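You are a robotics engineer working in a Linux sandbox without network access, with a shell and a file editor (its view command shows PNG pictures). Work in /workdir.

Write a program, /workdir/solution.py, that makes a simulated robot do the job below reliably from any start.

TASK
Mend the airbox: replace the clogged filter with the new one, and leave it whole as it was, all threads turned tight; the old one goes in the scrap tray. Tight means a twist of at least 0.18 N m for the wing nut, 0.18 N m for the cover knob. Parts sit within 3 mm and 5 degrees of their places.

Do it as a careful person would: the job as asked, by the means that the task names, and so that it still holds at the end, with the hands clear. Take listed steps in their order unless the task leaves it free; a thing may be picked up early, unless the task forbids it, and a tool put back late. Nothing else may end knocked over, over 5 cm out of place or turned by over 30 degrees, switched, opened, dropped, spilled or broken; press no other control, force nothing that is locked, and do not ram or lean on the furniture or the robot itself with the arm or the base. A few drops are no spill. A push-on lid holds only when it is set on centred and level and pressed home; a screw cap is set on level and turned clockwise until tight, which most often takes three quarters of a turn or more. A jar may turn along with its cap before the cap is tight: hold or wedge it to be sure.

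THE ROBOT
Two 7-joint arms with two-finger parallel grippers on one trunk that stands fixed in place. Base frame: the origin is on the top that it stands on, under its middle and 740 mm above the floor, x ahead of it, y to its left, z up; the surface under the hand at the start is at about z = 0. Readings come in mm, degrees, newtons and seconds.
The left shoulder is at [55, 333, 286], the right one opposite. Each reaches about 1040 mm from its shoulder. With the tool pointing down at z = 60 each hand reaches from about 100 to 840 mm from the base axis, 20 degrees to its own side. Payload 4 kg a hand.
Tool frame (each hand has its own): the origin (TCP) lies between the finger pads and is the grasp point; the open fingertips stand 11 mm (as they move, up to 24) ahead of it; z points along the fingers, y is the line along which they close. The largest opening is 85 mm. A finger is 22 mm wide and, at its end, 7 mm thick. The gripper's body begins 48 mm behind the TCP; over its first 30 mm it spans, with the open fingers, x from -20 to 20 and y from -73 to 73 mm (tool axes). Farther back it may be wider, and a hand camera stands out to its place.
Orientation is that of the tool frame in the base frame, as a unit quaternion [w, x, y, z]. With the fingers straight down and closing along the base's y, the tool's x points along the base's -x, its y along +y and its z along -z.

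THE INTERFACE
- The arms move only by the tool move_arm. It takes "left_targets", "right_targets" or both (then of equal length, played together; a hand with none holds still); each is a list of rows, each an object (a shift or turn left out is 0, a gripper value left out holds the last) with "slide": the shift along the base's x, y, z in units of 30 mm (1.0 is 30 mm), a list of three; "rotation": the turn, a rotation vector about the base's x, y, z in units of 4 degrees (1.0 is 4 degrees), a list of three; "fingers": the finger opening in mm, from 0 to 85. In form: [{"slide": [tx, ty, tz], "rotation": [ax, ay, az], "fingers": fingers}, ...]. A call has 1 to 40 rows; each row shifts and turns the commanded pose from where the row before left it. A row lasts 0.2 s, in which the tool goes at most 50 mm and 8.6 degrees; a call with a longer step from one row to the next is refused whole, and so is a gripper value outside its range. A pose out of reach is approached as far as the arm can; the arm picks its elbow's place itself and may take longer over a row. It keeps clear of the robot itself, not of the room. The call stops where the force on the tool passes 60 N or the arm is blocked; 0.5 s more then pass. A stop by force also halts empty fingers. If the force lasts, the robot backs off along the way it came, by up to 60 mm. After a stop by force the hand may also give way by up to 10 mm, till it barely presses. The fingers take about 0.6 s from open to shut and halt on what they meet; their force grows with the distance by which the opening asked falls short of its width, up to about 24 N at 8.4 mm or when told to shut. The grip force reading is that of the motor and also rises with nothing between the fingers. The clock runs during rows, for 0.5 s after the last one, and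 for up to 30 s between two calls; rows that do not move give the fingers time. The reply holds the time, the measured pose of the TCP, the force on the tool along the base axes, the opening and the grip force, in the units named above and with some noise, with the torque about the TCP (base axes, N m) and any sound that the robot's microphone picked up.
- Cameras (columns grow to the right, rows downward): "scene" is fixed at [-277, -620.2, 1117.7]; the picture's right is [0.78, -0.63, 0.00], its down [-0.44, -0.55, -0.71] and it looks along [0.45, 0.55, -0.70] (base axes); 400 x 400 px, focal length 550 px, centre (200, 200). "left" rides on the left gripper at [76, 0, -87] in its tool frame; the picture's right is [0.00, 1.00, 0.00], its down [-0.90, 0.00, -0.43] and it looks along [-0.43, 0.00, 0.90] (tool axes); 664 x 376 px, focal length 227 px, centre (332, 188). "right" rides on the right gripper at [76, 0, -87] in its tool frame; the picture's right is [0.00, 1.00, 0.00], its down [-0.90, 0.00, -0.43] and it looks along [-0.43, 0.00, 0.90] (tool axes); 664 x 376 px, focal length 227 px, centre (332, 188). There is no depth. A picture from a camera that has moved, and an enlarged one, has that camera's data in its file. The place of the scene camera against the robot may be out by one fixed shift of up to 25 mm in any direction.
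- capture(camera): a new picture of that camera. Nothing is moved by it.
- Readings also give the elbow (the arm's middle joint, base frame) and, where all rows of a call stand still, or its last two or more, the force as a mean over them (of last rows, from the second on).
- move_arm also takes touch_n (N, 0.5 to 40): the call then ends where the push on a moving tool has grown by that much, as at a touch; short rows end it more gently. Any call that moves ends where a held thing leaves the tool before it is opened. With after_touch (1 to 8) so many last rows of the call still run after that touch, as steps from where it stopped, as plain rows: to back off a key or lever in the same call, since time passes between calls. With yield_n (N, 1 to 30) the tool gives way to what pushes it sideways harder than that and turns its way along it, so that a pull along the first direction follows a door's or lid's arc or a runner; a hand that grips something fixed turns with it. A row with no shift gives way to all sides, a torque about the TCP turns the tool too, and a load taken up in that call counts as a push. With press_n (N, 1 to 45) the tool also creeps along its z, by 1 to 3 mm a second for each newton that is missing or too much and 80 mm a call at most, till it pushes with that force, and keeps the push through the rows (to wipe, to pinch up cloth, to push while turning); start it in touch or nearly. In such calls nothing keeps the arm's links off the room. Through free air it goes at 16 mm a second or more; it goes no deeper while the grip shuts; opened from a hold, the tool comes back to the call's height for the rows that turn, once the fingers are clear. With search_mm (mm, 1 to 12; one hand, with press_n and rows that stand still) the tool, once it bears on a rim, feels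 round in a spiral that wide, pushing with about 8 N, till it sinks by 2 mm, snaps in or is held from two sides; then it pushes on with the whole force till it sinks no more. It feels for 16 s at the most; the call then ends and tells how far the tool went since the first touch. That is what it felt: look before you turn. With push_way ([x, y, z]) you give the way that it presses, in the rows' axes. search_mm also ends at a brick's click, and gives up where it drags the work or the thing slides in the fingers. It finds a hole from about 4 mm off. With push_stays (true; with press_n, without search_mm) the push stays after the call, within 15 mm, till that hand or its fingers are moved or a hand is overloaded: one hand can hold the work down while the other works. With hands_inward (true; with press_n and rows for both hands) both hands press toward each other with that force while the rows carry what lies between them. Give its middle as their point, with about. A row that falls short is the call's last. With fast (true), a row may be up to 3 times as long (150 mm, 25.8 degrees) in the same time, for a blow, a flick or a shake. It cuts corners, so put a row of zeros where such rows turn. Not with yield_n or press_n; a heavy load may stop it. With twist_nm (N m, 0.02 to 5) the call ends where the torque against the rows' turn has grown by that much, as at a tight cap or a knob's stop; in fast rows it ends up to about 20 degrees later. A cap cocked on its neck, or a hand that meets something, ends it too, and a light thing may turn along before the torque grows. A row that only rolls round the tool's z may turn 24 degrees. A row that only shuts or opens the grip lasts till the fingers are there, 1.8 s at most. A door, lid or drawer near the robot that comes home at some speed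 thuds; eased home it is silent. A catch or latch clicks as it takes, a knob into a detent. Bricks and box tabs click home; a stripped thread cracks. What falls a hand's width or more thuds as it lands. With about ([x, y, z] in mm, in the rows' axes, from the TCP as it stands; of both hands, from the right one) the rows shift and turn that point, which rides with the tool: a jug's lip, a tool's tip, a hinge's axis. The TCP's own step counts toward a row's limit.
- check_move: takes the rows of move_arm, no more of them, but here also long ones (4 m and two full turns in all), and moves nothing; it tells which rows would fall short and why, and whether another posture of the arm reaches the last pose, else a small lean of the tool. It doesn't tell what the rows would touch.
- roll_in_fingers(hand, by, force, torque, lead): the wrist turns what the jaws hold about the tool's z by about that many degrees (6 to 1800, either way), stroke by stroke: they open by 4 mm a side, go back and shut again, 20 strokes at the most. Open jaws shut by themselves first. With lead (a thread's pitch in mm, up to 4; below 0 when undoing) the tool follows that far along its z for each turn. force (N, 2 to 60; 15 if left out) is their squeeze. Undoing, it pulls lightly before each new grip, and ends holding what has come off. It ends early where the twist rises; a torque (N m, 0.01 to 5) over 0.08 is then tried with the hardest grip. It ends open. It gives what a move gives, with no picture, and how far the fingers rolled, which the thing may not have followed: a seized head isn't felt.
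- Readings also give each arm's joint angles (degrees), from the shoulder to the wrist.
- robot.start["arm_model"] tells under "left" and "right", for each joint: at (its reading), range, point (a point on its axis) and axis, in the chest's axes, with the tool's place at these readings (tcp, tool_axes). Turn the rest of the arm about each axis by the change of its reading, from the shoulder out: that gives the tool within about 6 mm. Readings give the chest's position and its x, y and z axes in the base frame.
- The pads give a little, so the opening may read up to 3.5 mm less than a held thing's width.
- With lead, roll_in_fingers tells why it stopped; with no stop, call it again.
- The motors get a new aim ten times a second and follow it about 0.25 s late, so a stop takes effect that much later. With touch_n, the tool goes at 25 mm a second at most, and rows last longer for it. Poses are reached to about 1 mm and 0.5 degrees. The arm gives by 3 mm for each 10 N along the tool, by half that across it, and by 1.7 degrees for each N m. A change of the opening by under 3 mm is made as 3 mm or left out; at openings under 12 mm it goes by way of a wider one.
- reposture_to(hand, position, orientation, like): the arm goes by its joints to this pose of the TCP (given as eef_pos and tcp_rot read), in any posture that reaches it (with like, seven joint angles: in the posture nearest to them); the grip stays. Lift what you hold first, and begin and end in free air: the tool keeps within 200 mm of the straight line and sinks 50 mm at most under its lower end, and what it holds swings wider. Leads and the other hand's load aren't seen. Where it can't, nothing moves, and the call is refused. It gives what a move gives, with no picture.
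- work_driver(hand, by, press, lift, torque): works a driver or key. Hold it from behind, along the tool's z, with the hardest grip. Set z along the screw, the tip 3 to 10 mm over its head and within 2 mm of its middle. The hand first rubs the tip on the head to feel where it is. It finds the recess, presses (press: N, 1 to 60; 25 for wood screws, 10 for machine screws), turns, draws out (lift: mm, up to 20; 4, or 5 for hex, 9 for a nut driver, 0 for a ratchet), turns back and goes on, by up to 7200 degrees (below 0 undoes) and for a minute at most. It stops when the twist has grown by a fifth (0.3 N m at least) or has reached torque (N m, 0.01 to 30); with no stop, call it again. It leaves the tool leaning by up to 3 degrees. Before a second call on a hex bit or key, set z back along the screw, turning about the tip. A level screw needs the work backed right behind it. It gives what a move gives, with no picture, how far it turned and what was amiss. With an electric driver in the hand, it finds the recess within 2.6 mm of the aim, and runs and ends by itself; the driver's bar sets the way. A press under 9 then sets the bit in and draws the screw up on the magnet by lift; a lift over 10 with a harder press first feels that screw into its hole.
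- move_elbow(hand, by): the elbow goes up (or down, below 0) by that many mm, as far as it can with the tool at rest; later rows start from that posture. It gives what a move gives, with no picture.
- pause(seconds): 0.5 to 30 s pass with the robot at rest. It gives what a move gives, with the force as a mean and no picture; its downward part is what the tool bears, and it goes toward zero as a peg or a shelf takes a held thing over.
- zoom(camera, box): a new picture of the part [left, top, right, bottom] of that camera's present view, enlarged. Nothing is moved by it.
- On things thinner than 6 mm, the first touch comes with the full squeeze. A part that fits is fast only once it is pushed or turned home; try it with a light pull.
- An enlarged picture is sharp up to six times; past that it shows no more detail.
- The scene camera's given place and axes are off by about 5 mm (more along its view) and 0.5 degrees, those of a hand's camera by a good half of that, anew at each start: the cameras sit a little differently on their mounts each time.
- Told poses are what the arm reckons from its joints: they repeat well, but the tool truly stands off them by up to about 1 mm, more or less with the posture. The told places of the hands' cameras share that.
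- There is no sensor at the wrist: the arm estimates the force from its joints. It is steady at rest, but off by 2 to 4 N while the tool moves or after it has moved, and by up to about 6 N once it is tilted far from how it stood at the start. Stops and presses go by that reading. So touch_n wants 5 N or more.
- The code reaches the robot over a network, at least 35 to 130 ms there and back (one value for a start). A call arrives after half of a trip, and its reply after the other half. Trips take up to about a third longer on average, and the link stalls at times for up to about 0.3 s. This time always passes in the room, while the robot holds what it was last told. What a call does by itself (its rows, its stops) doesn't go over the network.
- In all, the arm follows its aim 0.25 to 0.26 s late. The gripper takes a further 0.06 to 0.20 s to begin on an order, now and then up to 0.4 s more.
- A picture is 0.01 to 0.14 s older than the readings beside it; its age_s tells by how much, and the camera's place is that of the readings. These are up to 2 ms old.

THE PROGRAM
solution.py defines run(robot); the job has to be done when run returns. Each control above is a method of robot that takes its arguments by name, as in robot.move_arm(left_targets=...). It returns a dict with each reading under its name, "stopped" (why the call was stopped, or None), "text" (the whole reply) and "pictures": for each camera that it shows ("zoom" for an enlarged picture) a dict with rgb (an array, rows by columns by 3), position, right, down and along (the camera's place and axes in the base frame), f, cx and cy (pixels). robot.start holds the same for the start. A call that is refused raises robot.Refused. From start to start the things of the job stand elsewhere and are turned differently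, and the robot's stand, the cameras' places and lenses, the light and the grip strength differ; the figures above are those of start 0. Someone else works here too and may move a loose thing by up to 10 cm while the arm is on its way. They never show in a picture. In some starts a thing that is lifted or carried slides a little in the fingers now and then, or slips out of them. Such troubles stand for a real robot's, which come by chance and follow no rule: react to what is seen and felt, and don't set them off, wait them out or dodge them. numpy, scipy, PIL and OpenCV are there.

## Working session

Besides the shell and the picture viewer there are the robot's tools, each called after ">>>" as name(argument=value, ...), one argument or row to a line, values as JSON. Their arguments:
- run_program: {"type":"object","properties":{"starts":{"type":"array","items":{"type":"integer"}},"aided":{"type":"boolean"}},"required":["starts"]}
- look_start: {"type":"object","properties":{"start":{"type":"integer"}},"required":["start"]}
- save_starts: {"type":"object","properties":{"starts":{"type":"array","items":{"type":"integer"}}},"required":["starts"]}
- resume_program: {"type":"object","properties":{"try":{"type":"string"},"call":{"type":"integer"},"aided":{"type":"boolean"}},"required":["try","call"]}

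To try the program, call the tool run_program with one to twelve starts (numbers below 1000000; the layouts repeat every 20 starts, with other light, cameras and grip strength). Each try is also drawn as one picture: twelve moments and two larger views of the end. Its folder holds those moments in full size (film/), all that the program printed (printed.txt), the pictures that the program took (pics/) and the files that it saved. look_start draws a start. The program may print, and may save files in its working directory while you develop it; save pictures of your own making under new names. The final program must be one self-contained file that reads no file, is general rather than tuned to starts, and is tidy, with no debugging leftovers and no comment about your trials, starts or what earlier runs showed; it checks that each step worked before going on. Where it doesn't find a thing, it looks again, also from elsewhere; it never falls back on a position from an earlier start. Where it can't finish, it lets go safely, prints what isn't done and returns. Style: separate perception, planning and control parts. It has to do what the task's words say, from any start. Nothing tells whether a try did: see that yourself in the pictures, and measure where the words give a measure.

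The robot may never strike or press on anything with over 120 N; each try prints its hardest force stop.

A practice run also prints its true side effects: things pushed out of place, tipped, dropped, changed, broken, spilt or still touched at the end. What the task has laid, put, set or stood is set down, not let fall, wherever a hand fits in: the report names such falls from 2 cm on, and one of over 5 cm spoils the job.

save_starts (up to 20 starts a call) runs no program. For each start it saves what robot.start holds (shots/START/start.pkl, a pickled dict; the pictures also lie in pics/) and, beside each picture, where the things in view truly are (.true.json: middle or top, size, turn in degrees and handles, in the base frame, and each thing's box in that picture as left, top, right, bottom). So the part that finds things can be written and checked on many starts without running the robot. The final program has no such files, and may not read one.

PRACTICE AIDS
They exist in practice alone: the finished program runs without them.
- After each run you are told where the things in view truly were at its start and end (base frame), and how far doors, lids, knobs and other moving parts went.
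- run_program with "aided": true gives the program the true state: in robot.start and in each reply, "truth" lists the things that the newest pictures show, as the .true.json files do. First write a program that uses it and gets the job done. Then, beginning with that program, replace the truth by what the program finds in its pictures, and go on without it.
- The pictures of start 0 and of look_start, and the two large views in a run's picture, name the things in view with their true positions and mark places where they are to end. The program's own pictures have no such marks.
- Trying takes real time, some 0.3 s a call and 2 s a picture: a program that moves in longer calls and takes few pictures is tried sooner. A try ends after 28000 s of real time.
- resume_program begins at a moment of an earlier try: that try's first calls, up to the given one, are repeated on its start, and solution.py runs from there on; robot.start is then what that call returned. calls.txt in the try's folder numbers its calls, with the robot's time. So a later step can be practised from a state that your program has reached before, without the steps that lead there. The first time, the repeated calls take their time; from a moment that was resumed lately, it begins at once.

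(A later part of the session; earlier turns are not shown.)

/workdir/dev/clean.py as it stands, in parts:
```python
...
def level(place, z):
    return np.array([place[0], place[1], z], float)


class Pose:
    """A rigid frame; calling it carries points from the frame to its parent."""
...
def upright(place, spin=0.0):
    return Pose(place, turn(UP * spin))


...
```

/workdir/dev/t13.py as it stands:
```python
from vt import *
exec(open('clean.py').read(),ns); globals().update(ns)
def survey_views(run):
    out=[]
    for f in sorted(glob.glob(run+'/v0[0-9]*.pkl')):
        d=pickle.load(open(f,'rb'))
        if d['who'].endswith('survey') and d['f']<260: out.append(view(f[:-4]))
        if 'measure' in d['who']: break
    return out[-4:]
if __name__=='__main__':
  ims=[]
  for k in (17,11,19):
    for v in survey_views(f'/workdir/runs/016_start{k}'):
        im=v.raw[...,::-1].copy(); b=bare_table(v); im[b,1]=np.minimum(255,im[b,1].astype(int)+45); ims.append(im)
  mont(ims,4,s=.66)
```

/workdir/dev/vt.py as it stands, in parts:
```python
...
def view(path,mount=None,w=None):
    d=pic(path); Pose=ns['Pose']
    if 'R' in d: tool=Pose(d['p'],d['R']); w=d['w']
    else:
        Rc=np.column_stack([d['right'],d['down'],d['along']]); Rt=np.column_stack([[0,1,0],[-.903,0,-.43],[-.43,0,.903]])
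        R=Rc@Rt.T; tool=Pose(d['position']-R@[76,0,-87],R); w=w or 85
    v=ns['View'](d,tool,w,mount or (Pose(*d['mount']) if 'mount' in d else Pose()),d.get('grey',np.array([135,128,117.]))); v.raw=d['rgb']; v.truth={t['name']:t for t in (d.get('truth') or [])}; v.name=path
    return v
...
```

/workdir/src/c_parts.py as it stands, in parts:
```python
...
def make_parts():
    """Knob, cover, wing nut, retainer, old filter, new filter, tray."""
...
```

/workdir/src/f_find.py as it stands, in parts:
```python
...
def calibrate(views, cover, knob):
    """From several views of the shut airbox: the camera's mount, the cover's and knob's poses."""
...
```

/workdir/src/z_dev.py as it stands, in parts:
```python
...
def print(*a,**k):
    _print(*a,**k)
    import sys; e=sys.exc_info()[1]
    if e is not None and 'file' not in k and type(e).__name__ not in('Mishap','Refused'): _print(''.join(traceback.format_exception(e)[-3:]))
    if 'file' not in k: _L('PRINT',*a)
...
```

View /workdir/dev/v.png

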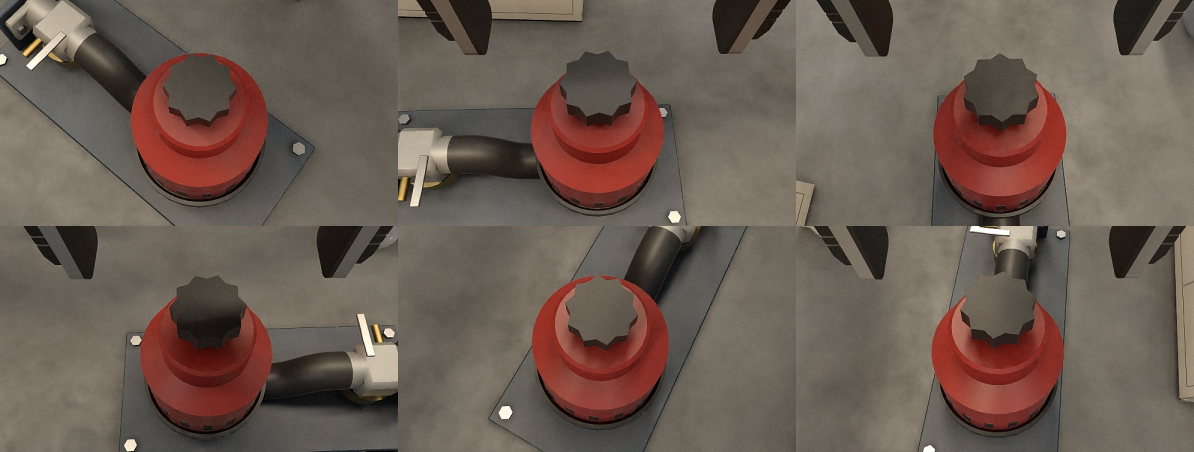

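```bash
cd /workdir; cat src/h_hand.py | sed -n 1,196p; cat src/z_dev.py; cat src/zz_chaos.txt
```

```text
# ======================================================================================
# Control
# ======================================================================================

class Hand:
    """One arm with its gripper and camera."""

    TOUCH = 6.0     # N

    def __init__(self, robot, side, readings):
        self.robot, self.side, self.readings = robot, side, readings
        self.reach = Reach(side, readings["arm_model"][side], np.array(readings["chest position"]))
        self.aim = self.pose            # the commanded pose
        self.mount = Pose()             # how its camera sits off the place that is told
        self.lens = None                # its camera's pose on the tool, focal length, centre and size
        self.grey = None                # the table's colour as its camera sees it
        self.load = None                # the part it holds,
        self.hold, self.span = None, 0  # that part's pose in the tool frame, and the jaws' width on it

    def reading(self, name):
        return np.array(self.readings[f"{self.side}_{name}"], float)

    @property
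    def pose(self):
        return Pose(self.reading("eef_pos"), Rotation.from_quat(np.roll(self.reading("tcp_rot"), -1)).as_matrix())

    @property
    def width(self):
        return float(self.reading("width"))

    @property
    def twist(self):
        return self.reading("moment")[2]

    @property
    def load_points(self):
        """The held part's points in the tool frame."""
        return self.hold(self.load.shape.points) if self.load else np.zeros((0, 3))

    def send(self, rows, **options):
        """Play the rows; tells why they were stopped, if they were."""
        reply = self.robot.move_arm(**{f"{self.side}_targets": rows}, **options)
        self.readings.update(reply)
        return reply["stopped"]

    def follow(self, path, fingers=None, linger=0, **options):
        """Go through these poses; tells whether a touch or twist that was asked for ended it."""
        for first in range(0, len(path), 36):
            poses = [self.aim] + path[first:first + 36]
            rows = [{"slide": ((b.p - a.p) / 30).tolist(), "rotation": (turn_vector(b.R @ a.R.T) / 4).tolist()}
                    for a, b in zip(poses, poses[1:])]
            if fingers is not None:
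                rows[0]["fingers"] = float(fingers)
            stopped = self.send(rows + [{}] * linger, **options)
            felt = bool(stopped) and "asked" in stopped
            self.aim = self.on_line(poses) if felt else self.pose if stopped else poses[-1]
            if self.load and self.width < self.span - 6:
                self.load.pose, self.load.lost, self.load.fell = self.pose @ self.hold, True, True
                self.load = None
                raise Mishap("it slipped out of the fingers")
            if felt:
                return True
            if stopped:
                raise Mishap(stopped.split(";")[0])
        return False

    def on_line(self, poses):
        """The commanded pose after a touch: on the line of these poses, as far as the tool got."""
        way, here = unit(poses[-1].p - poses[0].p), self.pose
        turned = wrap(tool_yaw(here) - tool_yaw(poses[0])) * (not np.allclose(poses[0].R, poses[1].R, atol=0.01))
        return poses[0].moved(way * ((here.p - poses[0].p) @ way), UP * turned)

    def yaw_change(self, goal):
        """The roll to the goal, going the way that keeps the last joint within its range."""
        joint = self.reading("joint angles")[6] * self.reach.sense
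        easy = [self.reach.easy_yaw(pose) for pose in (self.aim, goal)]
        now = joint + wrap(tool_yaw(self.aim) - easy[0] - joint)
        change = wrap(tool_yaw(goal) - tool_yaw(self.aim))
        then = now + change - wrap(easy[1] - easy[0])
        return change - 360 * np.sign(then) * (abs(then) > 190)

    def is_at(self, goal):
        return np.linalg.norm(self.pose.p - goal.p) < 2.5 and self.pose.angle_to(goal) < 1.5

    def move(self, goal, step=45, **options):
        """Go to a pose through free air, and make sure of being there."""
        for _ in range(3):
            if self.follow(glide(self.aim, goal, self.yaw_change(goal), step), **options):
                return True
            if self.is_at(goal):
                self.aim = self.aim.moved(0.25 * (self.pose.p - goal.p))
                return False
            self.aim = self.pose
            if np.linalg.norm(self.reading("contact_force")) > 1.5 * self.TOUCH:
                break
        raise Mishap(f"the {self.side} arm did not get where it was sent")

    def cross(self, goal, step, aside, fingers):
        """Go a long way through free air, in legs, lifting the elbow wherever it has swung out."""
        path = detour(self.aim, goal, self.yaw_change(goal), step, aside)
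        for leg in np.array_split(path, np.ceil(len(path) / 12)):
            self.raise_elbow()
            self.follow(list(leg), fingers)
        self.raise_elbow()
        if not self.is_at(goal):
            self.move(goal, step)

    def raise_elbow(self):
        sunk = (self.reach.elbow(self.aim) - self.reading("elbow"))[2]
        if sunk > 40:
            self.readings.update(self.robot.move_elbow(hand=self.side, by=float(sunk)))

    def swing(self, goal):
        """Go to a pose by the joints, which also sets the elbow upright; for free air only."""
        self.readings.update(self.robot.reposture_to(
            hand=self.side, position=goal.p.tolist(), like=[float(a) for a in self.reach.posture(goal)],
            orientation=np.roll(Rotation.from_matrix(goal.R).as_quat(), 1).tolist()))
        self.aim = self.pose

    @property
    def is_contorted(self):
        """Whether the shoulder has turned far aside, or the wrist is bent the wrong way."""
        joints = self.reading("joint angles")
        return abs(joints[0] - self.reach.sense * bearing(self.reach.to_wrist(self.pose))) > 70 or joints[5] < 0

    def rise(self, by, step=3, **options):
        """Shift straight up, or down, whatever the tool bears."""
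        return self.follow(glide(self.aim, self.aim.moved(UP * by), 0, step), **options)

    def feel_down(self, z):
        """Lower the TCP to this height; tells whether it came to bear on something on the way."""
        while self.aim.p[2] > z + 0.1:
            if self.rise(z - self.aim.p[2], step=4, touch_n=self.TOUCH) or self.pose.p[2] > z + 1.2:
                before = self.pose.p[2]
                self.rise(-2.5)
                if before - self.pose.p[2] < 1.2:
                    self.rise(self.pose.p[2] - self.aim.p[2] - 0.5)
                    return True
        return False

    def helix(self, axis, angle, pitch, step):
        """Poses that turn the tool about an upright axis as a thread of this pitch does."""
        count = int(np.ceil(abs(angle) / step))
        arm = self.aim.p - level(axis, self.aim.p[2])
        return [self.aim.moved(turn(UP * a) @ arm - arm + UP * pitch * a / 360, UP * a)
                for a in angle * np.arange(1, count + 1) / count]

    def roll(self, angle, pitch=0.0, **options):
        """Turn an upright tool about its own axis; anticlockwise from above is positive."""
        return self.follow(self.helix(self.aim.p, angle, pitch, 12), **options)

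    def fingers(self, opening):
        self.send([{"fingers": float(opening)}, {}, {}])

    def close(self, part):
        self.fingers(0)
        if not -3 - 2 * part.lies < self.width - part.girth(self.pose) < 5:
            part.misses.append(part.middle)
            part.lost = part.is_doubtful(part.pose)
            raise Mishap("the fingers did not close on it squarely")
        part.misses.clear()
        self.load, self.hold, self.span = part, self.pose.inverse() @ part.pose, self.width

    def release(self):
        part, self.load = self.load, None
        part.pose, part.fell = self.pose @ self.hold, False
        self.fingers(min(85, max(part.opening, self.span + 16)))

    def withdraw(self):
        """Open the fingers and go up; what is still held is first lowered till it bears on something."""
        if self.load:
            self.feel_down(0)
            self.release()
        self.fingers(min(85, max(self.width + 8, 46)))
        self.rise(max(0, 200 - self.aim.p[2]), step=15)

    def look(self, point=None, half=None):
        """A picture: the whole view, or `half` mm to each side of a point, enlarged."""
        picture = self.robot.capture(camera=self.side)["pictures"][self.side] if point is None else \
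            self.robot.zoom(camera=self.side, box=self.box_around(point, half))["pictures"]["zoom"]
        view = View(picture, self.pose, self.width, self.mount, self.grey)
        if point is None:
            self.lens = (self.pose.inverse() @ view.told, view.f, view.centre, view.rgb.shape[1::-1])
        if self.grey is None:
            columns, rows = view.table_pixels().T
            view.grey = self.grey = np.median(view.rgb[rows, columns], axis=0)
        return view

    def box_around(self, point, half):
        seat, f, centre, size = self.lens
        x, y, depth = (self.pose @ seat @ self.mount).inverse()(point)
        radius = min(max(f * half * np.linalg.norm([x, y, depth]) / depth ** 2, 25), size[1] / 2)
        middle = np.clip(centre + f * np.array([x, y]) / depth, radius, np.array(size) - radius)
        return [int(edge) for edge in (*(middle - radius), *(middle + radius))]


# ---- development harness
import pickle, time, traceback, os
_log=open('log.txt','w',buffering=1); _n=[0]; _S={'truth':{}}
np.set_printoptions(precision=2,suppress=True,linewidth=250)
def _who():
    return '>'.join(f.name for f in traceback.extract_stack()[:-2] if f.name not in ('<module>','run','_run_code','_run_module_as_main','persist','follow','_w','send','_send'))
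def _L(*a): print(*a,file=_log)
_send0=Hand.send
def _send(self,rows,**o):
    s=_send0(self,rows,**o); r=self.readings; _S['calls']=_S.get('calls',0)+1
    extra=[l for l in r['text'].split('\n') if not l.startswith(('left','right','chest','time_s'))]
    _L('#%d t%.0f'%(_S['calls'],r['time_s']),self.side[0],_who(),len(rows),self.pose.p,'yaw %.0f'%tool_yaw(self.pose),'w',self.width,'F',self.reading('contact_force'),'Mz',self.twist,'J',self.reading('joint angles').round(),'E',self.reading('elbow').round(),' | '.join(extra)[:170])
    return s
Hand.send=_send
class _Rob:
    def __init__(s,r): s.r=r; s.start=r.start; s.Refused=r.Refused
    def __getattr__(s,k):
        f=getattr(s.r,k)
        def g(**kw):
            rep=f(**kw)
            if k in('zoom','capture'):
                _S['calls']=_S.get('calls',0)+1; _S['pic']=rep['pictures']['zoom' if k=='zoom' else kw['camera']]; _S['truth']={t['name']:t for t in rep.get('truth',[])}
            if k=='reposture_to':
                _S['calls']=_S.get('calls',0)+1; h=kw['hand']; _L('#%d t%.0f'%(_S['calls'],rep['time_s']),h[0],_who(),rep[h+'_eef_pos'],'J',rep[h+'_joint angles'],'like',np.round(kw['like']),' | '.join(l for l in rep['text'].split('\n') if not l.startswith(('left','right','chest','time_s'))))
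            return rep
        return g
_look0=Hand.look
def _w(self,*a):
    v=_look0(self,*a); _n[0]+=1; v.id=_n[0]; v.raw=_S['pic']['rgb']; v.truth=_S['truth']
    d={k:x for k,x in _S['pic'].items() if k!='rgb'}; d.update(p=v.tool.p,R=v.tool.R,w=v.opening,grey=v.grey,mount=(self.mount.p,self.mount.R),truth=list(_S['truth'].values()),who=_who(),side=self.side)
    pickle.dump(d,open('v%03d.pkl'%v.id,'wb')); cv2.imwrite('v%03d.png'%v.id,np.ascontiguousarray(v.raw[...,::-1])); return v
Hand.look=_w
_TN={'cover':'airbox cover','retainer':'filter retainer'}
_ref0=refine
def refine(*a,**k):
    r=_ref0(*a,**k); _S.setdefault('met',[]).append(round(float(r[1]),2)); return r
def _wrapfit(f):
    def _w(view,part,*a,**k):
        _S['met']=[]; t0=time.time(); res=f(view,part,*a,**k); t=view.truth.get(_TN.get(part.name,part.name))
        m,pose=res if isinstance(res,tuple) else (None,res)
        _L('   v%03d'%view.id,f.__name__,_who(),part.name,'met',_S['met'] if m is None else round(m,2),*(['NONE'] if pose is None else [pose(part.shape.middle) if m else pose.p,'tilt %.1f spin %.0f col %.2f'%(pose.tilt,pose.spin,colour_share(view,part.colour,pose(part.shape.bulk)))]),*(['T',t.get('centre'),t.get('foot_top_z'),t.get('yaw'),t.get('tilt')] if t else []),'%.1fs'%(time.time()-t0))
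        pickle.dump(dict(part=part.name,pose=pose and (pose.p,pose.R)),open('r%03d.pkl'%view.id,'wb')); return res
    return _w
recognise,on_level,on_axis,fit_resting,fit_snagged=map(_wrapfit,(recognise,on_level,on_axis,fit_resting,fit_snagged))
_cal0=calibrate
def calibrate(*a):
    r=_cal0(*a); _L('CAL',r and (r[0].p,turn_vector(r[0].R),r[1].p,r[2].p,r[2].spin)); return r
_no0=TableMap.notice
def _notice(self,view,cells,known,load=()):
    _no0(self,view,cells,known,load); s=self.strays&cells
    pickle.dump(dict(cells=cells,known=known.astype(np.int16),load=load),open('n%03d.pkl'%view.id,'wb'))
    _L('   v%03d'%view.id,'NOTICE',_who(),s.sum(),self.places[s].mean(0) if s.any() else '')
TableMap.notice=_notice
_print=print
def print(*a,**k):
    _print(*a,**k)
    import sys; e=sys.exc_info()[1]
    if e is not None and 'file' not in k and type(e).__name__ not in('Mishap','Refused'): _print(''.join(traceback.format_exception(e)[-3:]))
    if 'file' not in k: _L('PRINT',*a)
def run(robot):
    job=Job(_Rob(robot))
    try: job.run()
    finally:
        if job.scene.table: np.save('heights.npy',job.scene.table.heights)

# ---- practice only: let go of carried parts at random, to exercise the recovery
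import random
CHAOS={'cover knob':.5,'wing nut':.4,'retainer':.25,'cover':.25,'new filter':.25,'clogged filter':.25}
_send1=Hand.send; _C={'n':0,'plan':None}
_close0=Hand.close
def _close(self,part):
    _close0(self,part)
    if 'rng' not in _C: _C['rng']=random.Random(int(self.mount.p[0]*1e6))
    r=_C['rng']; _C['plan']=r.uniform(2,45) if r.random()<CHAOS[part.name] and _C['n']<4 else None
Hand.close=_close
def _send(self,rows,**o):
    w=_who()
    if self.load and _C['plan'] is not None and not any(k in w for k in('unscrew','tighten','start_thread','fingers','is_caught')):
        if _C['plan']<len(rows):
            k=int(_C['plan']); _C['plan']=None; _C['n']+=1; rows=[dict(x) for x in rows[:k+2]]; rows[k]['fingers']=min(85.,self.span+12); _L('CHAOS',self.load.name)
            _send1(self,rows); return _send1(self,[{'fingers':0.},{},{}]) or 'chaos'
        _C['plan']-=len(rows)
    return _send1(self,rows,**o)
Hand.send=_send
```

```bash
cd /workdir/dev; cat > t30.py <<'EOF'
from t13 import *
import os,time
def measure_views(run):
    out=[]
    for f in sorted(glob.glob(run+'/v0[0-1]*.pkl')):
        d=pickle.load(open(f,'rb'))
        if d['who'].endswith('measure'): out.append(view(f[:-4],Pose()))
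        if len(out)==6: break
    return out
if __name__=='__main__':
  for run in sorted(glob.glob('/workdir/runs/03[01]_*')):
    vs=measure_views(run)
    if len(vs)<6: print(run,'no views'); continue
    knob,cover=make_parts()[:2]
    t=[v.truth for v in vs if v.truth]
    # initial guess from the tool of the first view
    cover.pose=upright(level(vs[0].tool.p,cover.seat))
    t0=time.time(); r=calibrate(vs,cover,knob)
    print(os.path.basename(run), None if r is None else (r[0].p.round(1), np.round(rotvec(r[0].R),2) if 'rotvec' in globals() else '', r[2].p.round(2)), round(time.time()-t0,1))
EOF
python3 t30.py
```

```text
030_start60 (array([ 2.5, -4.3, -3.4]), '', array([250.85, 149.81, 124.  ])) 1.7
030_start61 (array([ 0.2, -0.6, -1.3]), '', array([150.36,  50.23, 124.  ])) 1.6
030_start62 (array([-1. , -0.9,  3.6]), '', array([199.29, -49.92, 124.  ])) 1.7
030_start63 (array([-0.4,  0.9, -3.4]), '', array([200.24, 100.05, 124.  ])) 1.6
030_start64 (array([-0.6,  0.7, -0.1]), '', array([200.22, 150.34, 124.  ])) 1.7
030_start65 (array([-0.2,  1.1, -1.4]), '', array([249.21, 149.61, 124.  ])) 1.8
030_start67 (array([2.2, 0.4, 3.4]), '', array([199.63, -49.94, 124.  ])) 1.6
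030_start68 (array([-0.8,  0.9,  0.7]), '', array([199.79, -49.22, 124.  ])) 1.6
030_start69 (array([ 2.4, -1.6,  7.1]), '', array([1.9972e+02, 1.9000e-01, 1.2400e+02])) 1.7
030_start70 (array([ 3.1, -1.1,  1. ]), '', array([149.63,  50.04, 124.  ])) 1.8
030_start77 (array([-0.8,  0. ,  5.8]), '', array([283.03, 211.85, 124.  ])) 1.7
030_start79 (array([-1.9, -0.8,  3.8]), '', array([199.71,  99.86, 124.  ])) 1.7
031_start71 (array([ 2.5, -0.8, -9.6]), '', array([249.55, 150.42, 124.  ])) 1.8
031_start72 (array([-0.4, -2.1, -2.7]), '', array([249.84, 150.82, 124.  ])) 1.7
031_start73 (array([ 0.4, -2.8, -1.1]), '', array([250.78, 149.8 , 124.  ])) 1.7
031_start74 (array([ 1.1, -1. , -2.1]), '', array([200.04,   0.63, 124.  ])) 1.7
031_start75 (array([ 1.5,  0.5, -4. ]), '', array([200.23,  49.96, 124.  ])) 1.8
031_start76 (array([ 3.8, -1.3,  4.7]), '', array([ 1.503e+02, -3.000e-02,  1.240e+02])) 1.8
031_start77 (array([-1. , -0.3,  5.6]), '', array([283.16, 211.9 , 124.  ])) 1.6
031_start78 (array([-0.3,  0.5, -3.4]), '', array([149.1 ,  50.01, 124.  ])) 1.6
031_start86 (array([-1.6, -1.4, -5.3]), '', array([283.17, 212.22, 124.  ])) 1.7
031_start97 (array([ 3. , -1.3, -2.9]), '', array([282.89, 211.62, 124.  ])) 1.8
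```

```bash
cd /workdir; cat src/g_planner.py src/h_mover.py; grep -n "STATIONS" -A3 src/g_plan.py; for r in runs/029_* runs/03[01]_*; do echo "$(basename $r) $(grep -c ' l .*grasp' $r/log.txt) $(grep ' l .*close' $r/log.txt | head -3 | awk '{print $4}' | cut -c1-40 | tr '\n' ' ')"; done
```

```text
class Planner:
    """Chooses hands, grips, places and routes for the scene as it is known; moves nothing."""

    def __init__(self, scene, hands, worker):
        self.scene, self.hands, self.worker = scene, hands, worker
        self.chosen, self.shunned = None, []        # the grip chosen last, and those that came to nothing

    def terrain(self, *without):
        return Terrain(self.scene.table, self.scene.heights(*without))

    def work_yaw(self):
        """The yaw from which the worker can turn half a turn clockwise on the stud."""
        return self.worker.reach.easy_yaw(tool_pose(self.scene.stud, 0)) + 90

    @staticmethod
    def route(terrain, hand, goal, opening=None):
        points = np.vstack([gripper_points(max(hand.width, opening or 0)), hand.load_points[::3]])
        return terrain.route(hand.reach, hand.aim, goal, hand.yaw_change(goal), points)

    def outlook(self, part, grip):
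        """The tool's pose for a close look at a part before this grip."""
        terrain, tool = self.terrain(part), grip.moved(-LOOK_RISE * grip.axis)
        while terrain.crowding(tool, part.opening) >= BLOCKED and tool.p[2] < grip.p[2] + HOVER:
            tool = tool.moved(UP * 10)
        return tool

    def lookouts(self, place):
        """Hands and poses to search from: first above the place, then over the whole table."""
        terrain, near = self.terrain(), []
        for hand, turned in itertools.product(self.hands.values(), (70, -110, -20)):
            tool = tool_pose(level(place, 260), hand.reach.easy_yaw(tool_pose(place, 0)) + turned, 10)
            if hand.reach.strain(tool) < 5 and terrain.crowding(tool, 85) < BLOCKED:
                near.append((hand, tool))
        stations = sorted(STATIONS, key=lambda station: apart(station[1].p, place))
        return near[:3] + [(self.hands[side], tool) for side, tool in stations]

    def handiest(self, terrain, grips):
        """Cost, tool pose and hand of the best of these grips for either hand."""
        options = []
        for hand in self.hands.values():
            cost, tool = terrain.best_grip(hand.reach, grips, shunned=self.shunned)
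            options.append((cost + 3 * (hand is not self.worker), tool, hand))
        return cheapest(options)

    def righting_grip(self, terrain, part):
        """Cost, tool pose and hand for a lying part, with an eye to where it could then be stood up."""
        groups, weighed = lying_grips(part), []
        options = [(*terrain.best_grip(hand.reach, grips, shunned=self.shunned), hand)
                   for hand in self.hands.values() for grips in groups]
        options.sort(key=lambda option: option[0])
        for cost, tool, hand in options[:10]:
            if cost >= BLOCKED or weighed and cheapest(weighed)[0] < cost + 8:
                break
            ways = settings(part, tool.inverse() @ part.pose, part.girth(tool), tool_yaw(tool))
            parkings = terrain.parkings(hand.reach, ways, self.parking_spots(terrain, part, tool.p)[::2])
            weighed += [(cost + setting, (cost, tool, hand)) for setting, _ in parkings[:1]]
        return cheapest(weighed)[1] if weighed else options[0]

    def grip(self, part):
        """Cost, tool pose and hand for a loose part: the worker's, along the part's axis, if it can."""
        hand, terrain = self.worker, self.terrain(part)
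        if part.lies:
            cost, tool, hand = self.righting_grip(terrain, part)
        else:
            grips = standing_grips(part, part.pose, 0)
            cost, tool = terrain.best_grip(hand.reach, grips, self.work_yaw(), self.shunned)
            if cost >= BLOCKED:
                cost, tool, hand = self.handiest(terrain, all_grips(part))
        if tool is None:
            raise Mishap("it is out of reach")
        self.chosen = tool
        return cost, tool, hand

    def hindrance(self, part):
        """The loose part that keeps the fingers from this one, if there is any."""
        scene = self.scene
        loose = [other for other in scene.known() if other.foot < 2 and other not in (part, scene.tray)]
        if not loose or self.handiest(self.terrain(part, *loose), all_grips(part))[0] >= BLOCKED:
            return None
        return min(loose, key=lambda other: apart(other.middle, part.middle) - other.shape.bound)

    def shove(self, part):
        """Cost, tool pose and hand for pushing a hemmed-in part into the open."""
        terrain = self.terrain(part)
        cost, tool, hand = self.handiest(terrain, terrain.shoves(part))
        if cost < BLOCKED:
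            self.chosen = tool
        return cost, tool, hand

    def parking_spots(self, terrain, part, near):
        """Free spots from which the worker can take the part again from above."""
        reach, yaw = self.worker.reach, self.work_yaw()
        return [spot for spot in terrain.free_spots(part, near, self.scene.stud)[:500]
                if reach.effort(grip_on(part, upright(spot), yaw)) < 1.5]

    def parking(self, hand, clear_of=None):
        """The tool's pose for setting the held part down, if need be well away from some place."""
        part, terrain, shortlist = hand.load, self.terrain(hand.load), []
        spots = [spot for spot in self.parking_spots(terrain, part, hand.aim.p)
                 if clear_of is None or apart(spot, clear_of) > 170]
        ways = settings(part, hand.hold, hand.span, tool_yaw(hand.aim))
        stands = (cheapest(ways)[1] @ hand.hold).tilt <= part.recovers
        for group in [ways] if stands else [[way] for way in ways[:12]]:
            for cost, tool in terrain.parkings(hand.reach, group, spots)[:20 if stands else 4]:
                regrip, _ = terrain.best_grip(self.worker.reach, regrips(part, tool @ hand.hold))
                shortlist.append((cost + regrip, tool))
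        if not shortlist:
            raise Mishap("there is no free spot for it")
        shortlist.sort(key=lambda option: option[0])
        return cheapest((30 * cost + self.route(terrain, hand, tool)[0], tool) for cost, tool in shortlist[:6])[1]

    def tray_setting(self, part, standing):
        """Cost and pose of the tool for setting a part in the tray, given its pose for doing so at the origin."""
        floor = self.scene.tray.pose.p + UP * TRAY_FLOOR
        tools = [(0, upright(floor, yaw) @ standing, 85) for yaw in range(0, 360, 15)]
        return self.terrain(part).best_grip(self.worker.reach, tools)

    def scrapping_grip(self, part):
        """The grip on a part on the stud that lets the worker bring it to the tray."""
        terrain, options = self.terrain(part), []
        for lean in LEANS:
            cost, tool = terrain.best_grip(self.worker.reach, standing_grips(part, part.pose, lean), self.work_yaw())
            options.append((cost + self.tray_setting(part, grip_on(part, Pose(), 0, lean))[0], tool))
        return cheapest(options)[1]


class Mover:
    """Brings a hand from one place to another, clear of the table's things and of the other hand."""

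    def __init__(self, planner):
        self.planner = planner

    @staticmethod
    def fly(hand, goal):
        """Go to a pose high over the table."""
        hand.rise(max(0, HIGH - 50 - hand.aim.p[2]), step=45, fingers=85)
        try:
            hand.swing(goal)
        except hand.robot.Refused:
            hand.move(goal)

    def rest(self, hand):
        if np.linalg.norm(hand.aim.p - REST[hand.side].p) > 10:
            self.fly(hand, REST[hand.side])

    def travel(self, hand, goal, opening=None):
        """Up, across and down to the goal, no higher than the things on the way call for."""
        for other in self.planner.hands.values():
            if other is not hand:
                self.rest(other)
        if hand.is_contorted and not hand.load:
            self.fly(hand, tool_pose((330, hand.reach.shoulder[1] / 4, HIGH - 50), tool_yaw(goal)))
        terrain, step = self.planner.terrain(hand.load), 22 if hand.load else 45
        _, z, aside = self.planner.route(terrain, hand, goal, opening)
        if z > hand.aim.p[2]:
            hand.rise(z - hand.aim.p[2], step)
        hand.cross(at_least(goal, z), step, aside, opening)
        if z > goal.p[2] + 1 and terrain.crowding(goal, hand.width) < BLOCKED:
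            hand.move(goal, step)
        elif z > goal.p[2] + 1 and hand.feel_down(goal.p[2]):
            raise Mishap("the hand met something on its way down")

    def grasp(self, hand, part, tool):
        """Come down on the part from above and shut the fingers on it."""
        if apart(hand.aim.p, tool.p) > 45 or hand.aim.angle_to(tool) > 20:
            self.travel(hand, tool.moved(UP * LOOK_RISE), part.gape(tool))
        hand.move(Pose(level(tool.p, max(hand.aim.p[2], tool.p[2] + 5)), tool.R), fingers=part.gape(tool))
        if hand.feel_down(tool.p[2]) and hand.pose.p[2] > tool.p[2] + 2 * part.lies:
            raise Mishap("the fingers met something on their way down")
        hand.close(part)
15:STATIONS = (("left", tool_pose((360, 380, HIGH), 180, 10)), ("right", tool_pose((280, 0, HIGH), 0, 15)),
16-            ("right", tool_pose((380, 40, HIGH), 180, 10)), ("right", tool_pose((360, -260, HIGH), 180, 10)))
17-
18-
029_start120 0 
029_start121 0 
029_start122 0 
029_start123 0 
029_start125 3 put_on>take_loose>carry_aside>grasp>clos 
029_start126 3 put_on>take_loose>carry_aside>grasp>clos 
029_start135 4 put_on>take_loose>carry_aside>grasp>clos 
029_start136 0 
029_start137 3 put_on>take_loose>carry_aside>grasp>clos 
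029_start138 0 
029_start139 3 put_on>take_loose>carry_aside>grasp>clos 
029_start66 3 put_on>take_loose>carry_aside>grasp>clos 
030_start60 6 put_on>pick_up>take>carry_aside>grasp>_c 
030_start61 4 put_on>pick_up>take>carry_aside>grasp>_c 
030_start62 0 
030_start63 0 
030_start64 0 
030_start65 9 put_on>pick_up>take>carry_aside>grasp>_c put_on>pick_up>take>carry_aside>grasp>_c 
030_start67 0 
030_start68 0 
030_start69 0 
030_start70 3 put_on>pick_up>take>carry_aside>grasp>_c 
030_start77 25 take_off>pick_up>take>carry_aside>grasp> take_off>pick_up>take>carry_aside>grasp> take_off>pick_up>take>carry_aside>grasp> 
030_start79 3 put_on>pick_up>take>carry_aside>grasp>_c 
031_start71 0 
031_start72 0 
031_start73 11 put_on>pick_up>take>carry_aside>grasp>_c 
031_start74 0 
031_start75 4 put_on>pick_up>take>carry_aside>grasp>_c 
031_start76 13 take_off>pick_up>take>carry_aside>grasp> 
031_start77 6 scrap>pick_up>take>carry_aside>grasp>_cl 
031_start78 0 
031_start86 3 put_on>pick_up>take>carry_aside>grasp>_c 
031_start97 3 put_on>pick_up>take>carry_aside>grasp>_c 
```

```bash
cd /workdir; cat src/g_plan.py
```

```text
# ======================================================================================
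# Planning
# ======================================================================================

BLOCKED = 50            # a cost that tells of the gripper coming too near to something
HIGH = 420.0            # the TCP's height over everything on the table
LEAST_LEAN, MOST_LEAN = -48, 72       # of the tool at the table; more lean raises the camera
LEANS = (0, -15, 15, -25, 25, -35, 35)      # tried on a standing part
HOVER = 100.0           # how far over its place the hand first looks whether that is free
LOOK_RISE = 42.0        # how far over its grip the hand looks at a part
SHOVE = 45.0            # how far a hemmed-in part is pushed
REST = {"left": tool_pose((280, 560, HIGH), 180), "right": tool_pose((360, -330, HIGH), 180)}
STATIONS = (("left", tool_pose((360, 380, HIGH), 180, 10)), ("right", tool_pose((280, 0, HIGH), 0, 15)),
            ("right", tool_pose((380, 40, HIGH), 180, 10)), ("right", tool_pose((360, -260, HIGH), 180, 10)))


class Reach:
    """What one arm reaches with its elbow up, while the other rests."""

    def __init__(self, side, model, chest):
        points = np.array(model["point"], float)
        self.taken = next(rest.p for other, rest in REST.items() if other != side)
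        self.shoulder = points[1] + chest
        self.sense = np.sign(model["axis"][0][2])      # the two arms count their joints opposite ways
        self.upper = np.linalg.norm(points[3] - points[1])
        self.fore = np.linalg.norm(points[5] - points[3])
        self.hand = np.linalg.norm(model["tcp"] - points[5])

    def to_wrist(self, tool):
        return tool.p - self.hand * tool.axis - self.shoulder

    def easy_yaw(self, tool):
        """The tool's yaw at which the last joint is in the middle of its range."""
        return bearing(self.to_wrist(tool)) + 180

    def posture(self, tool):
        """The joint angles with the whole arm in one upright plane; None out of reach."""
        span = self.to_wrist(tool)
        length = np.linalg.norm(span)
        if not 275 < length < self.upper + self.fore - 35:
            return None
        rise = np.degrees(np.arcsin(span[2] / length))
        shoulder, wrist = (np.degrees(np.arccos((near ** 2 + length ** 2 - far ** 2) / (2 * near * length)))
                           for near, far in ((self.upper, self.fore), (self.fore, self.upper)))
        forearm = heading(bearing(span)) * np.cos(np.radians(rise - wrist)) + UP * np.sin(np.radians(rise - wrist))
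        bend = np.degrees(np.arccos(np.clip(forearm @ tool.axis, -1, 1)))
        twist = wrap(tool_yaw(tool) - self.easy_yaw(tool))
        return [self.sense * bearing(span), 90 - rise - shoulder, 0, shoulder + wrist, 0, bend, self.sense * twist]

    def elbow(self, tool):
        """The elbow's place in that posture."""
        swing, tip = np.array((self.posture(tool) or [0, 90])[:2]) * [self.sense, 1]
        return self.shoulder + self.upper * (heading(swing) * np.sin(np.radians(tip)) + UP * np.cos(np.radians(tip)))

    def forearm(self, tool):
        """Points along the forearm's middle."""
        return np.linspace(self.elbow(tool), self.shoulder + self.to_wrist(tool), 8)

    def strain(self, tool, twist=True):
        """Near 0 for an easy pose, more towards the joints' limits, infinite past them."""
        joints = self.posture(tool)
        nearest = min(apart(self.taken, tool.p - back * tool.axis) for back in (0, self.hand / 2, self.hand))
        if joints is None or joints[5] > 112 or nearest < 200:
            return np.inf
        stretch = np.linalg.norm(self.to_wrist(tool)) - 480
        return (stretch / 190) ** 6 + (joints[5] / 105) ** 8 + twist * (joints[6] / 130) ** 6

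    def effort(self, tool):
        """The strain of coming down to this pose from above."""
        return max(self.strain(tool), self.strain(tool.moved(UP * HOVER)))


@functools.lru_cache(maxsize=64)
def gripper_points(opening):
    """Points on the underside of the gripper, in the tool frame."""
    tip, jaw = fingertip(opening), opening / 2
    slabs = [((-11, 11), (jaw, jaw + 9), tip), ((-11, 11), (jaw + 9, jaw + 22), tip - 16),
             ((-14, 14), (jaw + 22, min(73, jaw + 40)), -20), ((-20, 20), (0, 73), -48),
             ((-45, 45), (0, 50), -78), ((50, 100), (0, 35), -68), ((-80, 80), (0, 50), -160),
             ((-50, 50), (0, 50), -225), ((-50, 50), (0, 50), -290)]
    points = np.vstack([np.mgrid[x0:x1:(2 + (x1 - x0) // 14) * 1j, y0:y1:(2 + (y1 - y0) // 14) * 1j,
                                 z:z:1j].reshape(3, -1).T for (x0, x1), (y0, y1), z in slabs])
    return np.vstack([points, points * [1, -1, 1]])


def grip_on(part, pose, yaw, lean=0.0):
    """The tool's pose for holding a part that stands, if need be a little askew."""
    axis = tool_pose(pose.p, yaw, lean).axis
    corner = part.bite * np.cos(np.radians(lean)) + 9 * abs(np.sin(np.radians(lean)))
    pinch = part.pinch + max(0.0, corner - max(part.bite, part.pinch - 2))
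    askew = Pose(pose.p, pose.R @ turn(-UP * pose.spin))
    return askew @ tool_pose(UP * pinch - (fingertip(part.width) - part.bite) * axis, yaw, lean)


def standing_grips(part, pose, lean):
    """Cost, tool pose and opening of the ways to hold a standing part with the jaws flat on it."""
    return [((lean / 25) ** 2, grip_on(part, pose, pose.spin + yaw, lean), part.opening)
            for yaw in range(0, 360, part.shape.period or 15)]


def pinch_at(point, height, width, yaw, lean, aside=0.0):
    """The tool's pose for pinching a point this high over the floor, that far aside of the pads' middle.

    None if the fingers cannot get down to it.
    """
    slant, tool = np.radians(abs(lean)), tool_pose(point, yaw, lean)
    bite = min(9.0, (height - 0.2 - (11 - aside) * np.sin(slant)) / np.cos(slant))
    uphill = tool.R[:, 0] * np.sign(tool.R[2, 0])
    tool = tool.moved(aside * uphill - (fingertip(width) - bite) * tool.axis)
    return tool if bite > 0.8 and tool(gripper_points(width))[:, 2].min() > point[2] - height else None


def lying_grips(part):
    """Groups of like ways to hold a lying part (cost, tool pose, opening); leaning the tool over then raises it."""
    (along, width), pose, groups = part.waist, part.pose, []
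    waist = pose(UP * along) - UP * part.winged * abs(pose.R[2, 0]) * width / 2
    flats = bearing(pose.R[:, int(part.winged)]) + np.arange(0, 360, part.shape.period or 30)
    ways = [bearing(pose.axis)] if pose.tilt < 168 else flats
    for lean, sign, aside in itertools.product((0, 12, 24, 35, 43, 52, 60), (1, -1), (0, 7)):
        tools = [pinch_at(waist, waist[2] - part.foot, width, way + 180 * (sign < 0), sign * lean, aside)
                 for way in ways]
        if all(tools):
            hold = tools[0].inverse() @ pose
            cost = setback(part, hold, stance(part.shape, hold, width)) + (lean / 45) ** 2 + aside / 3
            groups.append([(cost, tool, part.gape(tool)) for tool in tools])
    if 80 < pose.tilt < 125 and part.shape.height < 70:
        tools = [pinch_at(part.middle, part.middle[2] - part.foot, part.shape.height, ways[0] + side, lean)
                 for side in (-90, 90) for lean in (0, 20, -20)]
        groups.append([(35 + (180 - tool.tilt) / 10, tool, part.gape(tool)) for tool in tools if tool])
    return groups


def all_grips(part):
    """Every way to take a loose part; a wing nut may also be carried by the tips of its wings."""
    if part.lies:
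        return sum(lying_grips(part), [])
    return [(cost + turned / 15, tool, part.gape(tool)) for turned in (0, 90)[:1 + part.winged] for lean in LEANS
            for cost, tool, _ in standing_grips(part, part.pose.moved(0, part.pose.axis * turned), lean)]


def regrips(part, pose):
    """The ways to take a part up again that is let go of at this pose."""
    left = replace(part, pose=pose)
    return all_grips(left) if pose.tilt > part.recovers else standing_grips(part, left.righted, 0)


def stance(shape, hold, width, most=MOST_LEAN):
    """The tool's pose that sets a held part down at the origin, as nearly upright as the gripper allows."""
    x, y, z = DOWN @ hold.axis
    needed = -np.degrees(np.arctan2(x, z)) * (abs(y) < 0.5)
    first, points = np.clip(needed, LEAST_LEAN, most), gripper_points(width)
    for lean in np.linspace(first, 0, 1 + int(abs(first) // 2.5)):
        R = tool_pose(UP, 0, lean).R @ hold.R
        R = turn(UP * yaw_of(R)) if lean == needed and abs(y) < 0.5 else R
        tool = shape.resting(R, np.zeros(3)) @ hold.inverse()
        heights = tool(points)[:, 2]
        gap = max(0.0, -heights.min())
        if gap < 9 and heights[points[:, 2] < -40].min() + gap > 4:
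            break
    return tool.moved(UP * gap)


def setback(part, hold, tool):
    """The cost of letting go of a part with the tool at this pose: high if it will not come to stand."""
    tilt = (tool @ hold).tilt
    cost = 5 * tilt / part.recovers if tilt <= part.recovers else 16 + tilt / 15 + 12 * (tilt > part.overturns)
    return cost + ((180 - tool.tilt) / 45) ** 2


def settings(part, hold, width, yaw):
    """Cost, tool pose and opening of the ways to set a held part down at the origin, coming with this yaw."""
    stances = [stance(part.shape, hold, width, most) for most in (MOST_LEAN, 55, 35)]
    stances = [tool for k, tool in enumerate(stances) if k == 0 or tool.angle_to(stances[k - 1]) > 1]
    return [(setback(part, hold, tool) + abs(turned) / 60, upright(np.zeros(3), yaw + turned) @ tool,
             min(85, width + 25)) for tool, turned in itertools.product(stances, range(-180, 180, 30))]


def glide(start, goal, yaw_change, step):
    """Poses on the line from start to goal, at most a row apart; the yaw goes the way given."""
    leans = [turn(-UP * tool_yaw(pose)) @ pose.R for pose in (start, goal)]
    tipping, way = turn_vector(leans[1] @ leans[0].T), goal.p - start.p
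    count = int(np.ceil(max(np.linalg.norm(way) / step, (abs(yaw_change) + np.linalg.norm(tipping)) / 8, 1)))
    return [Pose(start.p + share * way,
                 turn(UP * (tool_yaw(start) + share * yaw_change)) @ turn(share * tipping) @ leans[0])
            for share in np.arange(1, count + 1) / count]


def detour(start, goal, yaw_change, step, aside):
    """Like glide, but the tool first steps aside and comes out of a steep lean, and goes back last."""
    far = abs(yaw_change) > 25 or apart(start.p, goal.p) > 80
    first, last = ((tool_pose(pose.p, tool_yaw(pose)) if far and pose.tilt < 150 else pose).moved(aside)
                   for pose in (start, goal))
    out, back = (glide(a, b, 0, step) if apart(a.p, b.p) + a.angle_to(b) > 0.01 else []
                 for a, b in ((start, first), (last, goal)))
    return out + glide(first, last, yaw_change, step) + back


def at_least(pose, z):
    return Pose(level(pose.p, max(pose.p[2], z)), pose.R)


class Terrain:
    """What is in the way when one part is handled: the table's map and all other parts."""

    MARGINS = ((5, 60.0), (15, 4.0), (30, 1.0))     # mm, and the cost of coming nearer than that

    def __init__(self, table, heights):
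        self.table, self.heights = table, heights
        self.room = ndimage.distance_transform_edt(heights == 0) * table.CELL
        self.grown = [cv2.dilate(heights, disc(margin / table.CELL)) for margin, _ in self.MARGINS]
        self.wide = cv2.dilate(heights, disc(55 / table.CELL))

    def crowding(self, tool, opening):
        points = tool(gripper_points(opening))
        cells = self.table.cells(points)
        return sum(cost * ((grown[cells] > 0) & (points[:, 2] < grown[cells] + margin / 2)).any()
                   for grown, (margin, cost) in zip(self.grown, self.MARGINS))

    def arm_crowding(self, reach, tool):
        points = reach.forearm(tool)
        return 60.0 * (points[:, 2] < self.wide[self.table.cells(points)] + 60).any()

    def route(self, reach, start, goal, yaw_change, points):
        """The best way for these points of the tool over and round everything: its cost, height and step aside."""
        options, lowest = [], min(start.p[2], goal.p[2])
        for aside in [np.zeros(3)] + [length * heading(a) for length in (50, 110) for a in range(0, 360, 45)]:
            if options and cheapest(options)[0] < lowest + np.linalg.norm(aside):
                break
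            path = [start] + detour(start, goal, yaw_change, 12, aside)
            places = np.array([pose(points) for pose in path])
            depths = np.array([pose.p[2] for pose in path])[:, None] - places[..., 2]
            for grown, risk in ((self.grown[1], 0), (self.grown[0], 80), (self.heights, 160)):
                z = max(lowest, min((grown[self.table.cells(places)] + 10 + depths).max(), HIGH))
                flown = [at_least(start, z)] + detour(at_least(start, z), at_least(goal, z), yaw_change, 45, aside)[::2]
                strain = min(100, max(reach.strain(pose, twist=False) for pose in flown))
                options.append((z + risk + np.linalg.norm(aside) + 10 * strain, z, aside))
        return cheapest(options)

    def best_grip(self, reach, grips, yaw=None, shunned=()):
        """Cost and tool pose of the best of these grips, near this yaw and unlike the shunned ones."""
        options = [(np.inf, None)]
        for cost, tool, opening in grips:
            cost += reach.effort(tool) + (0 if yaw is None else abs(wrap(tool_yaw(tool) - yaw)) / 200)
            cost += 25 * sum(apart(tool.p, other.p) < 15 and tool.angle_to(other) < 25 for other in shunned)
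            if cost < np.inf:
                options.append((cost + self.crowding(tool, opening) + self.arm_crowding(reach, tool), tool))
        return cheapest(options)

    def parkings(self, reach, ways, spots):
        """Cost and tool pose of the best of these ways at each of the handier spots, best first."""
        options, least = [], cheapest(ways)[0]
        for rank, spot in enumerate(spots):
            grips = [(cost + rank / 20, tool.moved(spot), opening) for cost, tool, opening in ways]
            options.append(self.best_grip(reach, grips))
            if rank > 30 and cheapest(options)[0] < least + rank / 20 + 2:
                break
        return sorted((option for option in options if option[1]), key=lambda option: option[0])

    def shoves(self, part):
        """Cost, tool pose and opening of the ways to set the shut fingers behind a part and push it into the open."""
        room = ndimage.distance_transform_edt(self.heights < part.foot + 3) * self.table.CELL
        outline, options = part.pose(part.shape.points) - part.middle, []
        for angle in range(0, 360, 15):
            way = heading(angle)
            ahead = room[self.table.cells(part.middle + way * np.linspace(0, SHOVE, 6)[:, None])]
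            behind = part.middle + way * ((outline @ way).min() - 14)
            for side, rise in itertools.product((-90, 90), (3, 8)):
                tool = tool_pose(level(behind, part.foot + rise + fingertip(0)), angle + side)
                cost = max(self.crowding(tool.moved(way * SHOVE * share), 0) for share in (0.5, 1))
                if ahead.min() > min(ahead[0], part.shape.radius) - 4:
                    options.append((cost + rise / 3 + max(0, 70 - ahead[-1]) / 3, tool, 0))
        return options

    def free_spots(self, part, near, stud):
        """Bare places to stand the part on, the handiest first."""
        places, room = self.table.places[::4, ::4].reshape(-1, 2), self.room[::4, ::4].ravel()
        to_stud = np.linalg.norm(places - stud[:2], axis=1)
        spare = room - part.shape.radius
        cost = (to_stud + np.linalg.norm(places - near[:2], axis=1)) / 2 + 4 * np.maximum(50 - spare, 0)
        usable = np.flatnonzero((spare > 22) & (to_stud > 85 + part.shape.radius) & (places[:, 0] > 170))
        return [level(places[k], 0) for k in usable[np.argsort(cost[usable])]]
```

```bash
cd /workdir; cat src/c_parts.py | sed -n 1,130p; cat runs/031_start76/printed.txt; grep -n "PRINT\|CHAOS" runs/031_start76/log.txt | cut -c1-150
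```

```text
def star(points, outer, inner):
    return [(outer, inner)[k % 2] * heading(180 * k / points)[:2] for k in range(2 * points)]


def fingertip(opening):
    """How far the fingertips stand ahead of the TCP at this opening."""
    return float(np.interp(opening, [20, 36, 50, 58, 70, 85], [24.5, 23.3, 21.2, 19.6, 16.4, 11]))


WING = [(6, 2), (10, 2), (18.3, 10.3), (18.6, 17), (15, 19), (10, 18), (6, 10)]
KNOB_SHAPE = Shape([(3, 0), (8.8, 0), (8.8, 12), (0, 12), (0, 10), (3, 10)],
                   [Prism(star(10, 18.55, 15.85), 11, 22.9)], period=36)
COVER_SHAPE = Shape([(39, 0), (41, 0), (41, 56), (27, 66), (27, 86), (25, 88), (3.7, 88),
                     (3.7, 86), (25, 85), (25, 65), (39, 55)])
NUT_SHAPE = Shape([(4.3, 0), (8, 0), (7.05, 9), (4.3, 9)],
                  [Prism([(side * x, z) for x, z in WING], -1.6, 1.6, (0, 2, 1)) for side in (1, -1)],
                  period=180)
RETAINER_SHAPE = Shape([(5.2, 0), (26.05, 0), (26.05, 2), (12, 2), (12, 11), (5.2, 11)])
FILTER_SHAPE = Shape([(13.25, 0), (29, 0), (29, 3.5), (28, 3.5), (28, 46.5), (29, 46.5), (29, 49.7),
                      (13.25, 50)])
STUD_SHAPE = Shape([(0, -98), (3, -98), (3, -42), (4.1, -42), (4.1, -28.6), (2.6, -28.6), (2.6, -14.5),
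                    (3, -14.5), (3, -0.6), (2.45, 0), (0, 0)])
TRAY_SHAPE = Shape([(0, 0), (1, 0), (0, 1)],
                   [Prism([(72, -51), (72, 51), (66, 57), (-66, 57), (-72, 51), (-72, -51), (-66, -57),
                           (66, -57)], 28, 30)], period=180)
STUD_TOP = 134.0
TRAY_FLOOR = 4.0
# The airbox from its stud towards the carburettor: from, to, half width and height of plate, pipe and carburettor.
AIRBOX = ((-70, 180, 55, 5), (0, 115, 17, 58), (110, 178, 44, 72))
DISH_RADIUS, DISH_TOP = 48.0, 41.0


@dataclass(eq=False)
class Colour:
    """A colour, measured against the table's grey."""
    redness: tuple          # range of log(red / green)
    yellowness: tuple       # range of log(green / blue)
    light: float = 0.0      # least brightness
    share: float = 0.15     # how much of a part of this colour has to show it


RED = Colour((0.35, 9), (-0.2, 0.16))
ORANGE = Colour((0.25, 9), (0.17, 9))
BRASS = Colour((-0.1, 0.24), (0.17, 9))
BROWN = Colour((0.07, 0.26), (0.04, 0.22))
GREY = Colour((-0.15, 0.15), (-0.15, 0.15))
STEEL = Colour((-0.15, 0.09), (-0.15, 0.15), share=0.55)
TABLE = Colour((-0.3, 0.3), (-0.3, 0.3), light=0.42)
PALE = Colour((-0.15, 0.15), (-0.15, 0.15), light=1.1)


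@dataclass(eq=False)
class Part:
    name: str
    shape: Shape
    colour: Colour
    seat: float = 0.0       # height of its foot in the airbox
    pinch: float = 0.0      # height over its foot at which the pads take it
    bite: float = 0.0       # how far the fingertips reach past that
    width: float = 0.0      # what the jaws then read
    opening: float = 0.0    # opening to come down on it with
    pitch: float = 0.0      # of its thread, if it has one
    thread: float = 0.0     # height of its foot where the thread begins to take
    deck: float = 0.0       # height of its flat top in the airbox
    rests: tuple = ()       # tilt and roll of the other ways in which it can lie
    waist: tuple = ()       # when it lies: where along its axis the pads take it, and its width there
    recovers: float = 32.0  # the greatest tilt from which it still comes to stand
    overturns: float = 125.0    # the least tilt from which it comes to lie on its head
    pose: Pose = None       # where it was last seen
    lost: bool = False      # whether it has left that place
    fell: bool = False      # whether it came to its place by a fall
    misses: list = field(default_factory=list)      # where the fingers shut on it in vain

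    @property
    def middle(self):
        return self.pose(self.shape.middle)

    @property
    def foot(self):
        return self.shape.lowest(self.pose)

    @property
    def lies(self):
        return self.pose.tilt > 35

    @property
    def winged(self):
        return self.shape is NUT_SHAPE

    @property
    def righted(self):
        """Its pose if it stood upright where it is."""
        return self.shape.resting(turn(UP * self.pose.spin), level(self.middle, self.foot))

    def is_doubtful(self, pose):
        """Whether the fingers have twice shut in vain where this pose puts it."""
        return sum(np.linalg.norm(pose(self.shape.middle) - place) < 12 for place in self.misses) > 1

    def girth(self, tool):
        """The jaws' width on it, as it is now, with the tool at this pose."""
        across, _, along = np.abs(tool.R[:, 1] @ self.pose.R)
        if self.lies:
            return self.shape.height if along > 0.5 else self.waist[1]
        return self.waist[1] if self.winged and across > 0.9 else self.width

    def is_square_to(self, tool):
        """Whether the tool, at this pose, takes it the way that it is held on the stud."""
        return not self.lies and tool.axis @ self.pose.axis < -0.995 and self.girth(tool) == self.width

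    def gape(self, tool):
        """The opening to come down on it with."""
        return self.opening if self.girth(tool) == self.width else min(85, 1.3 * self.girth(tool) + 6)


def make_parts():
    """Knob, cover, wing nut, retainer, old filter, new filter, tray."""
    as_filter = dict(seat=36, pinch=40, bite=9, width=57.8, opening=82, deck=86, rests=((90, 0),), waist=(36, 57))
    return (Part("cover knob", KNOB_SHAPE, GREY, seat=124, pinch=16, bite=9.5, width=35.3, opening=54, pitch=1.0,
                 thread=129.6, rests=((51, 18), (90, 18), (180, 0)), waist=(17, 36), recovers=20, overturns=102),
            Part("cover", COVER_SHAPE, RED, seat=36, pinch=79, bite=8, width=53.8, opening=76, deck=124,
                 rests=((90, 0), (115, 0)), waist=(79, 54)),
            Part("wing nut", NUT_SHAPE, BRASS, seat=97, pinch=5, bite=3, width=14.6, opening=46, pitch=1.25,
                 thread=104.8, rests=((96, 73), (96, 107), (118, 90), (180, 0)), waist=(14, 36)),
            Part("retainer", RETAINER_SHAPE, STEEL, seat=86, pinch=7, bite=2.5, width=24, opening=42, deck=88,
                 rests=((180, 0), (147, 0)), waist=(1, 52), recovers=76, overturns=90),
            Part("clogged filter", FILTER_SHAPE, BROWN, **as_filter),
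            Part("new filter", FILTER_SHAPE, ORANGE, **as_filter),
            Part("scrap tray", TRAY_SHAPE, TABLE))
take off the retainer: it slipped out of the fingers
take off the retainer: it slipped out of the fingers
take off the retainer: the hand met something on its way down
take off the retainer: the hand met something on its way down
take off the retainer: the hand met something on its way down
take off the retainer: it slipped out of the fingers
Not done: take off the retainer; put the clogged filter in the scrap tray; put on the new filter; put on the retainer; put on the wing nut; put on the cover; put on the cover knob; see that the clogged filter is still in the tray
295:CHAOS retainer
298:PRINT take off the retainer: it slipped out of the fingers
314:CHAOS retainer
317:PRINT take off the retainer: it slipped out of the fingers
345:PRINT take off the retainer: the hand met something on its way down
366:PRINT take off the retainer: the hand met something on its way down
386:PRINT take off the retainer: the hand met something on its way down
412:CHAOS retainer
415:PRINT take off the retainer: it slipped out of the fingers
426:PRINT Not done: take off the retainer; put the clogged filter in the scrap tray; put on the new filter; put on the retainer; put on the wing nut; 
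```

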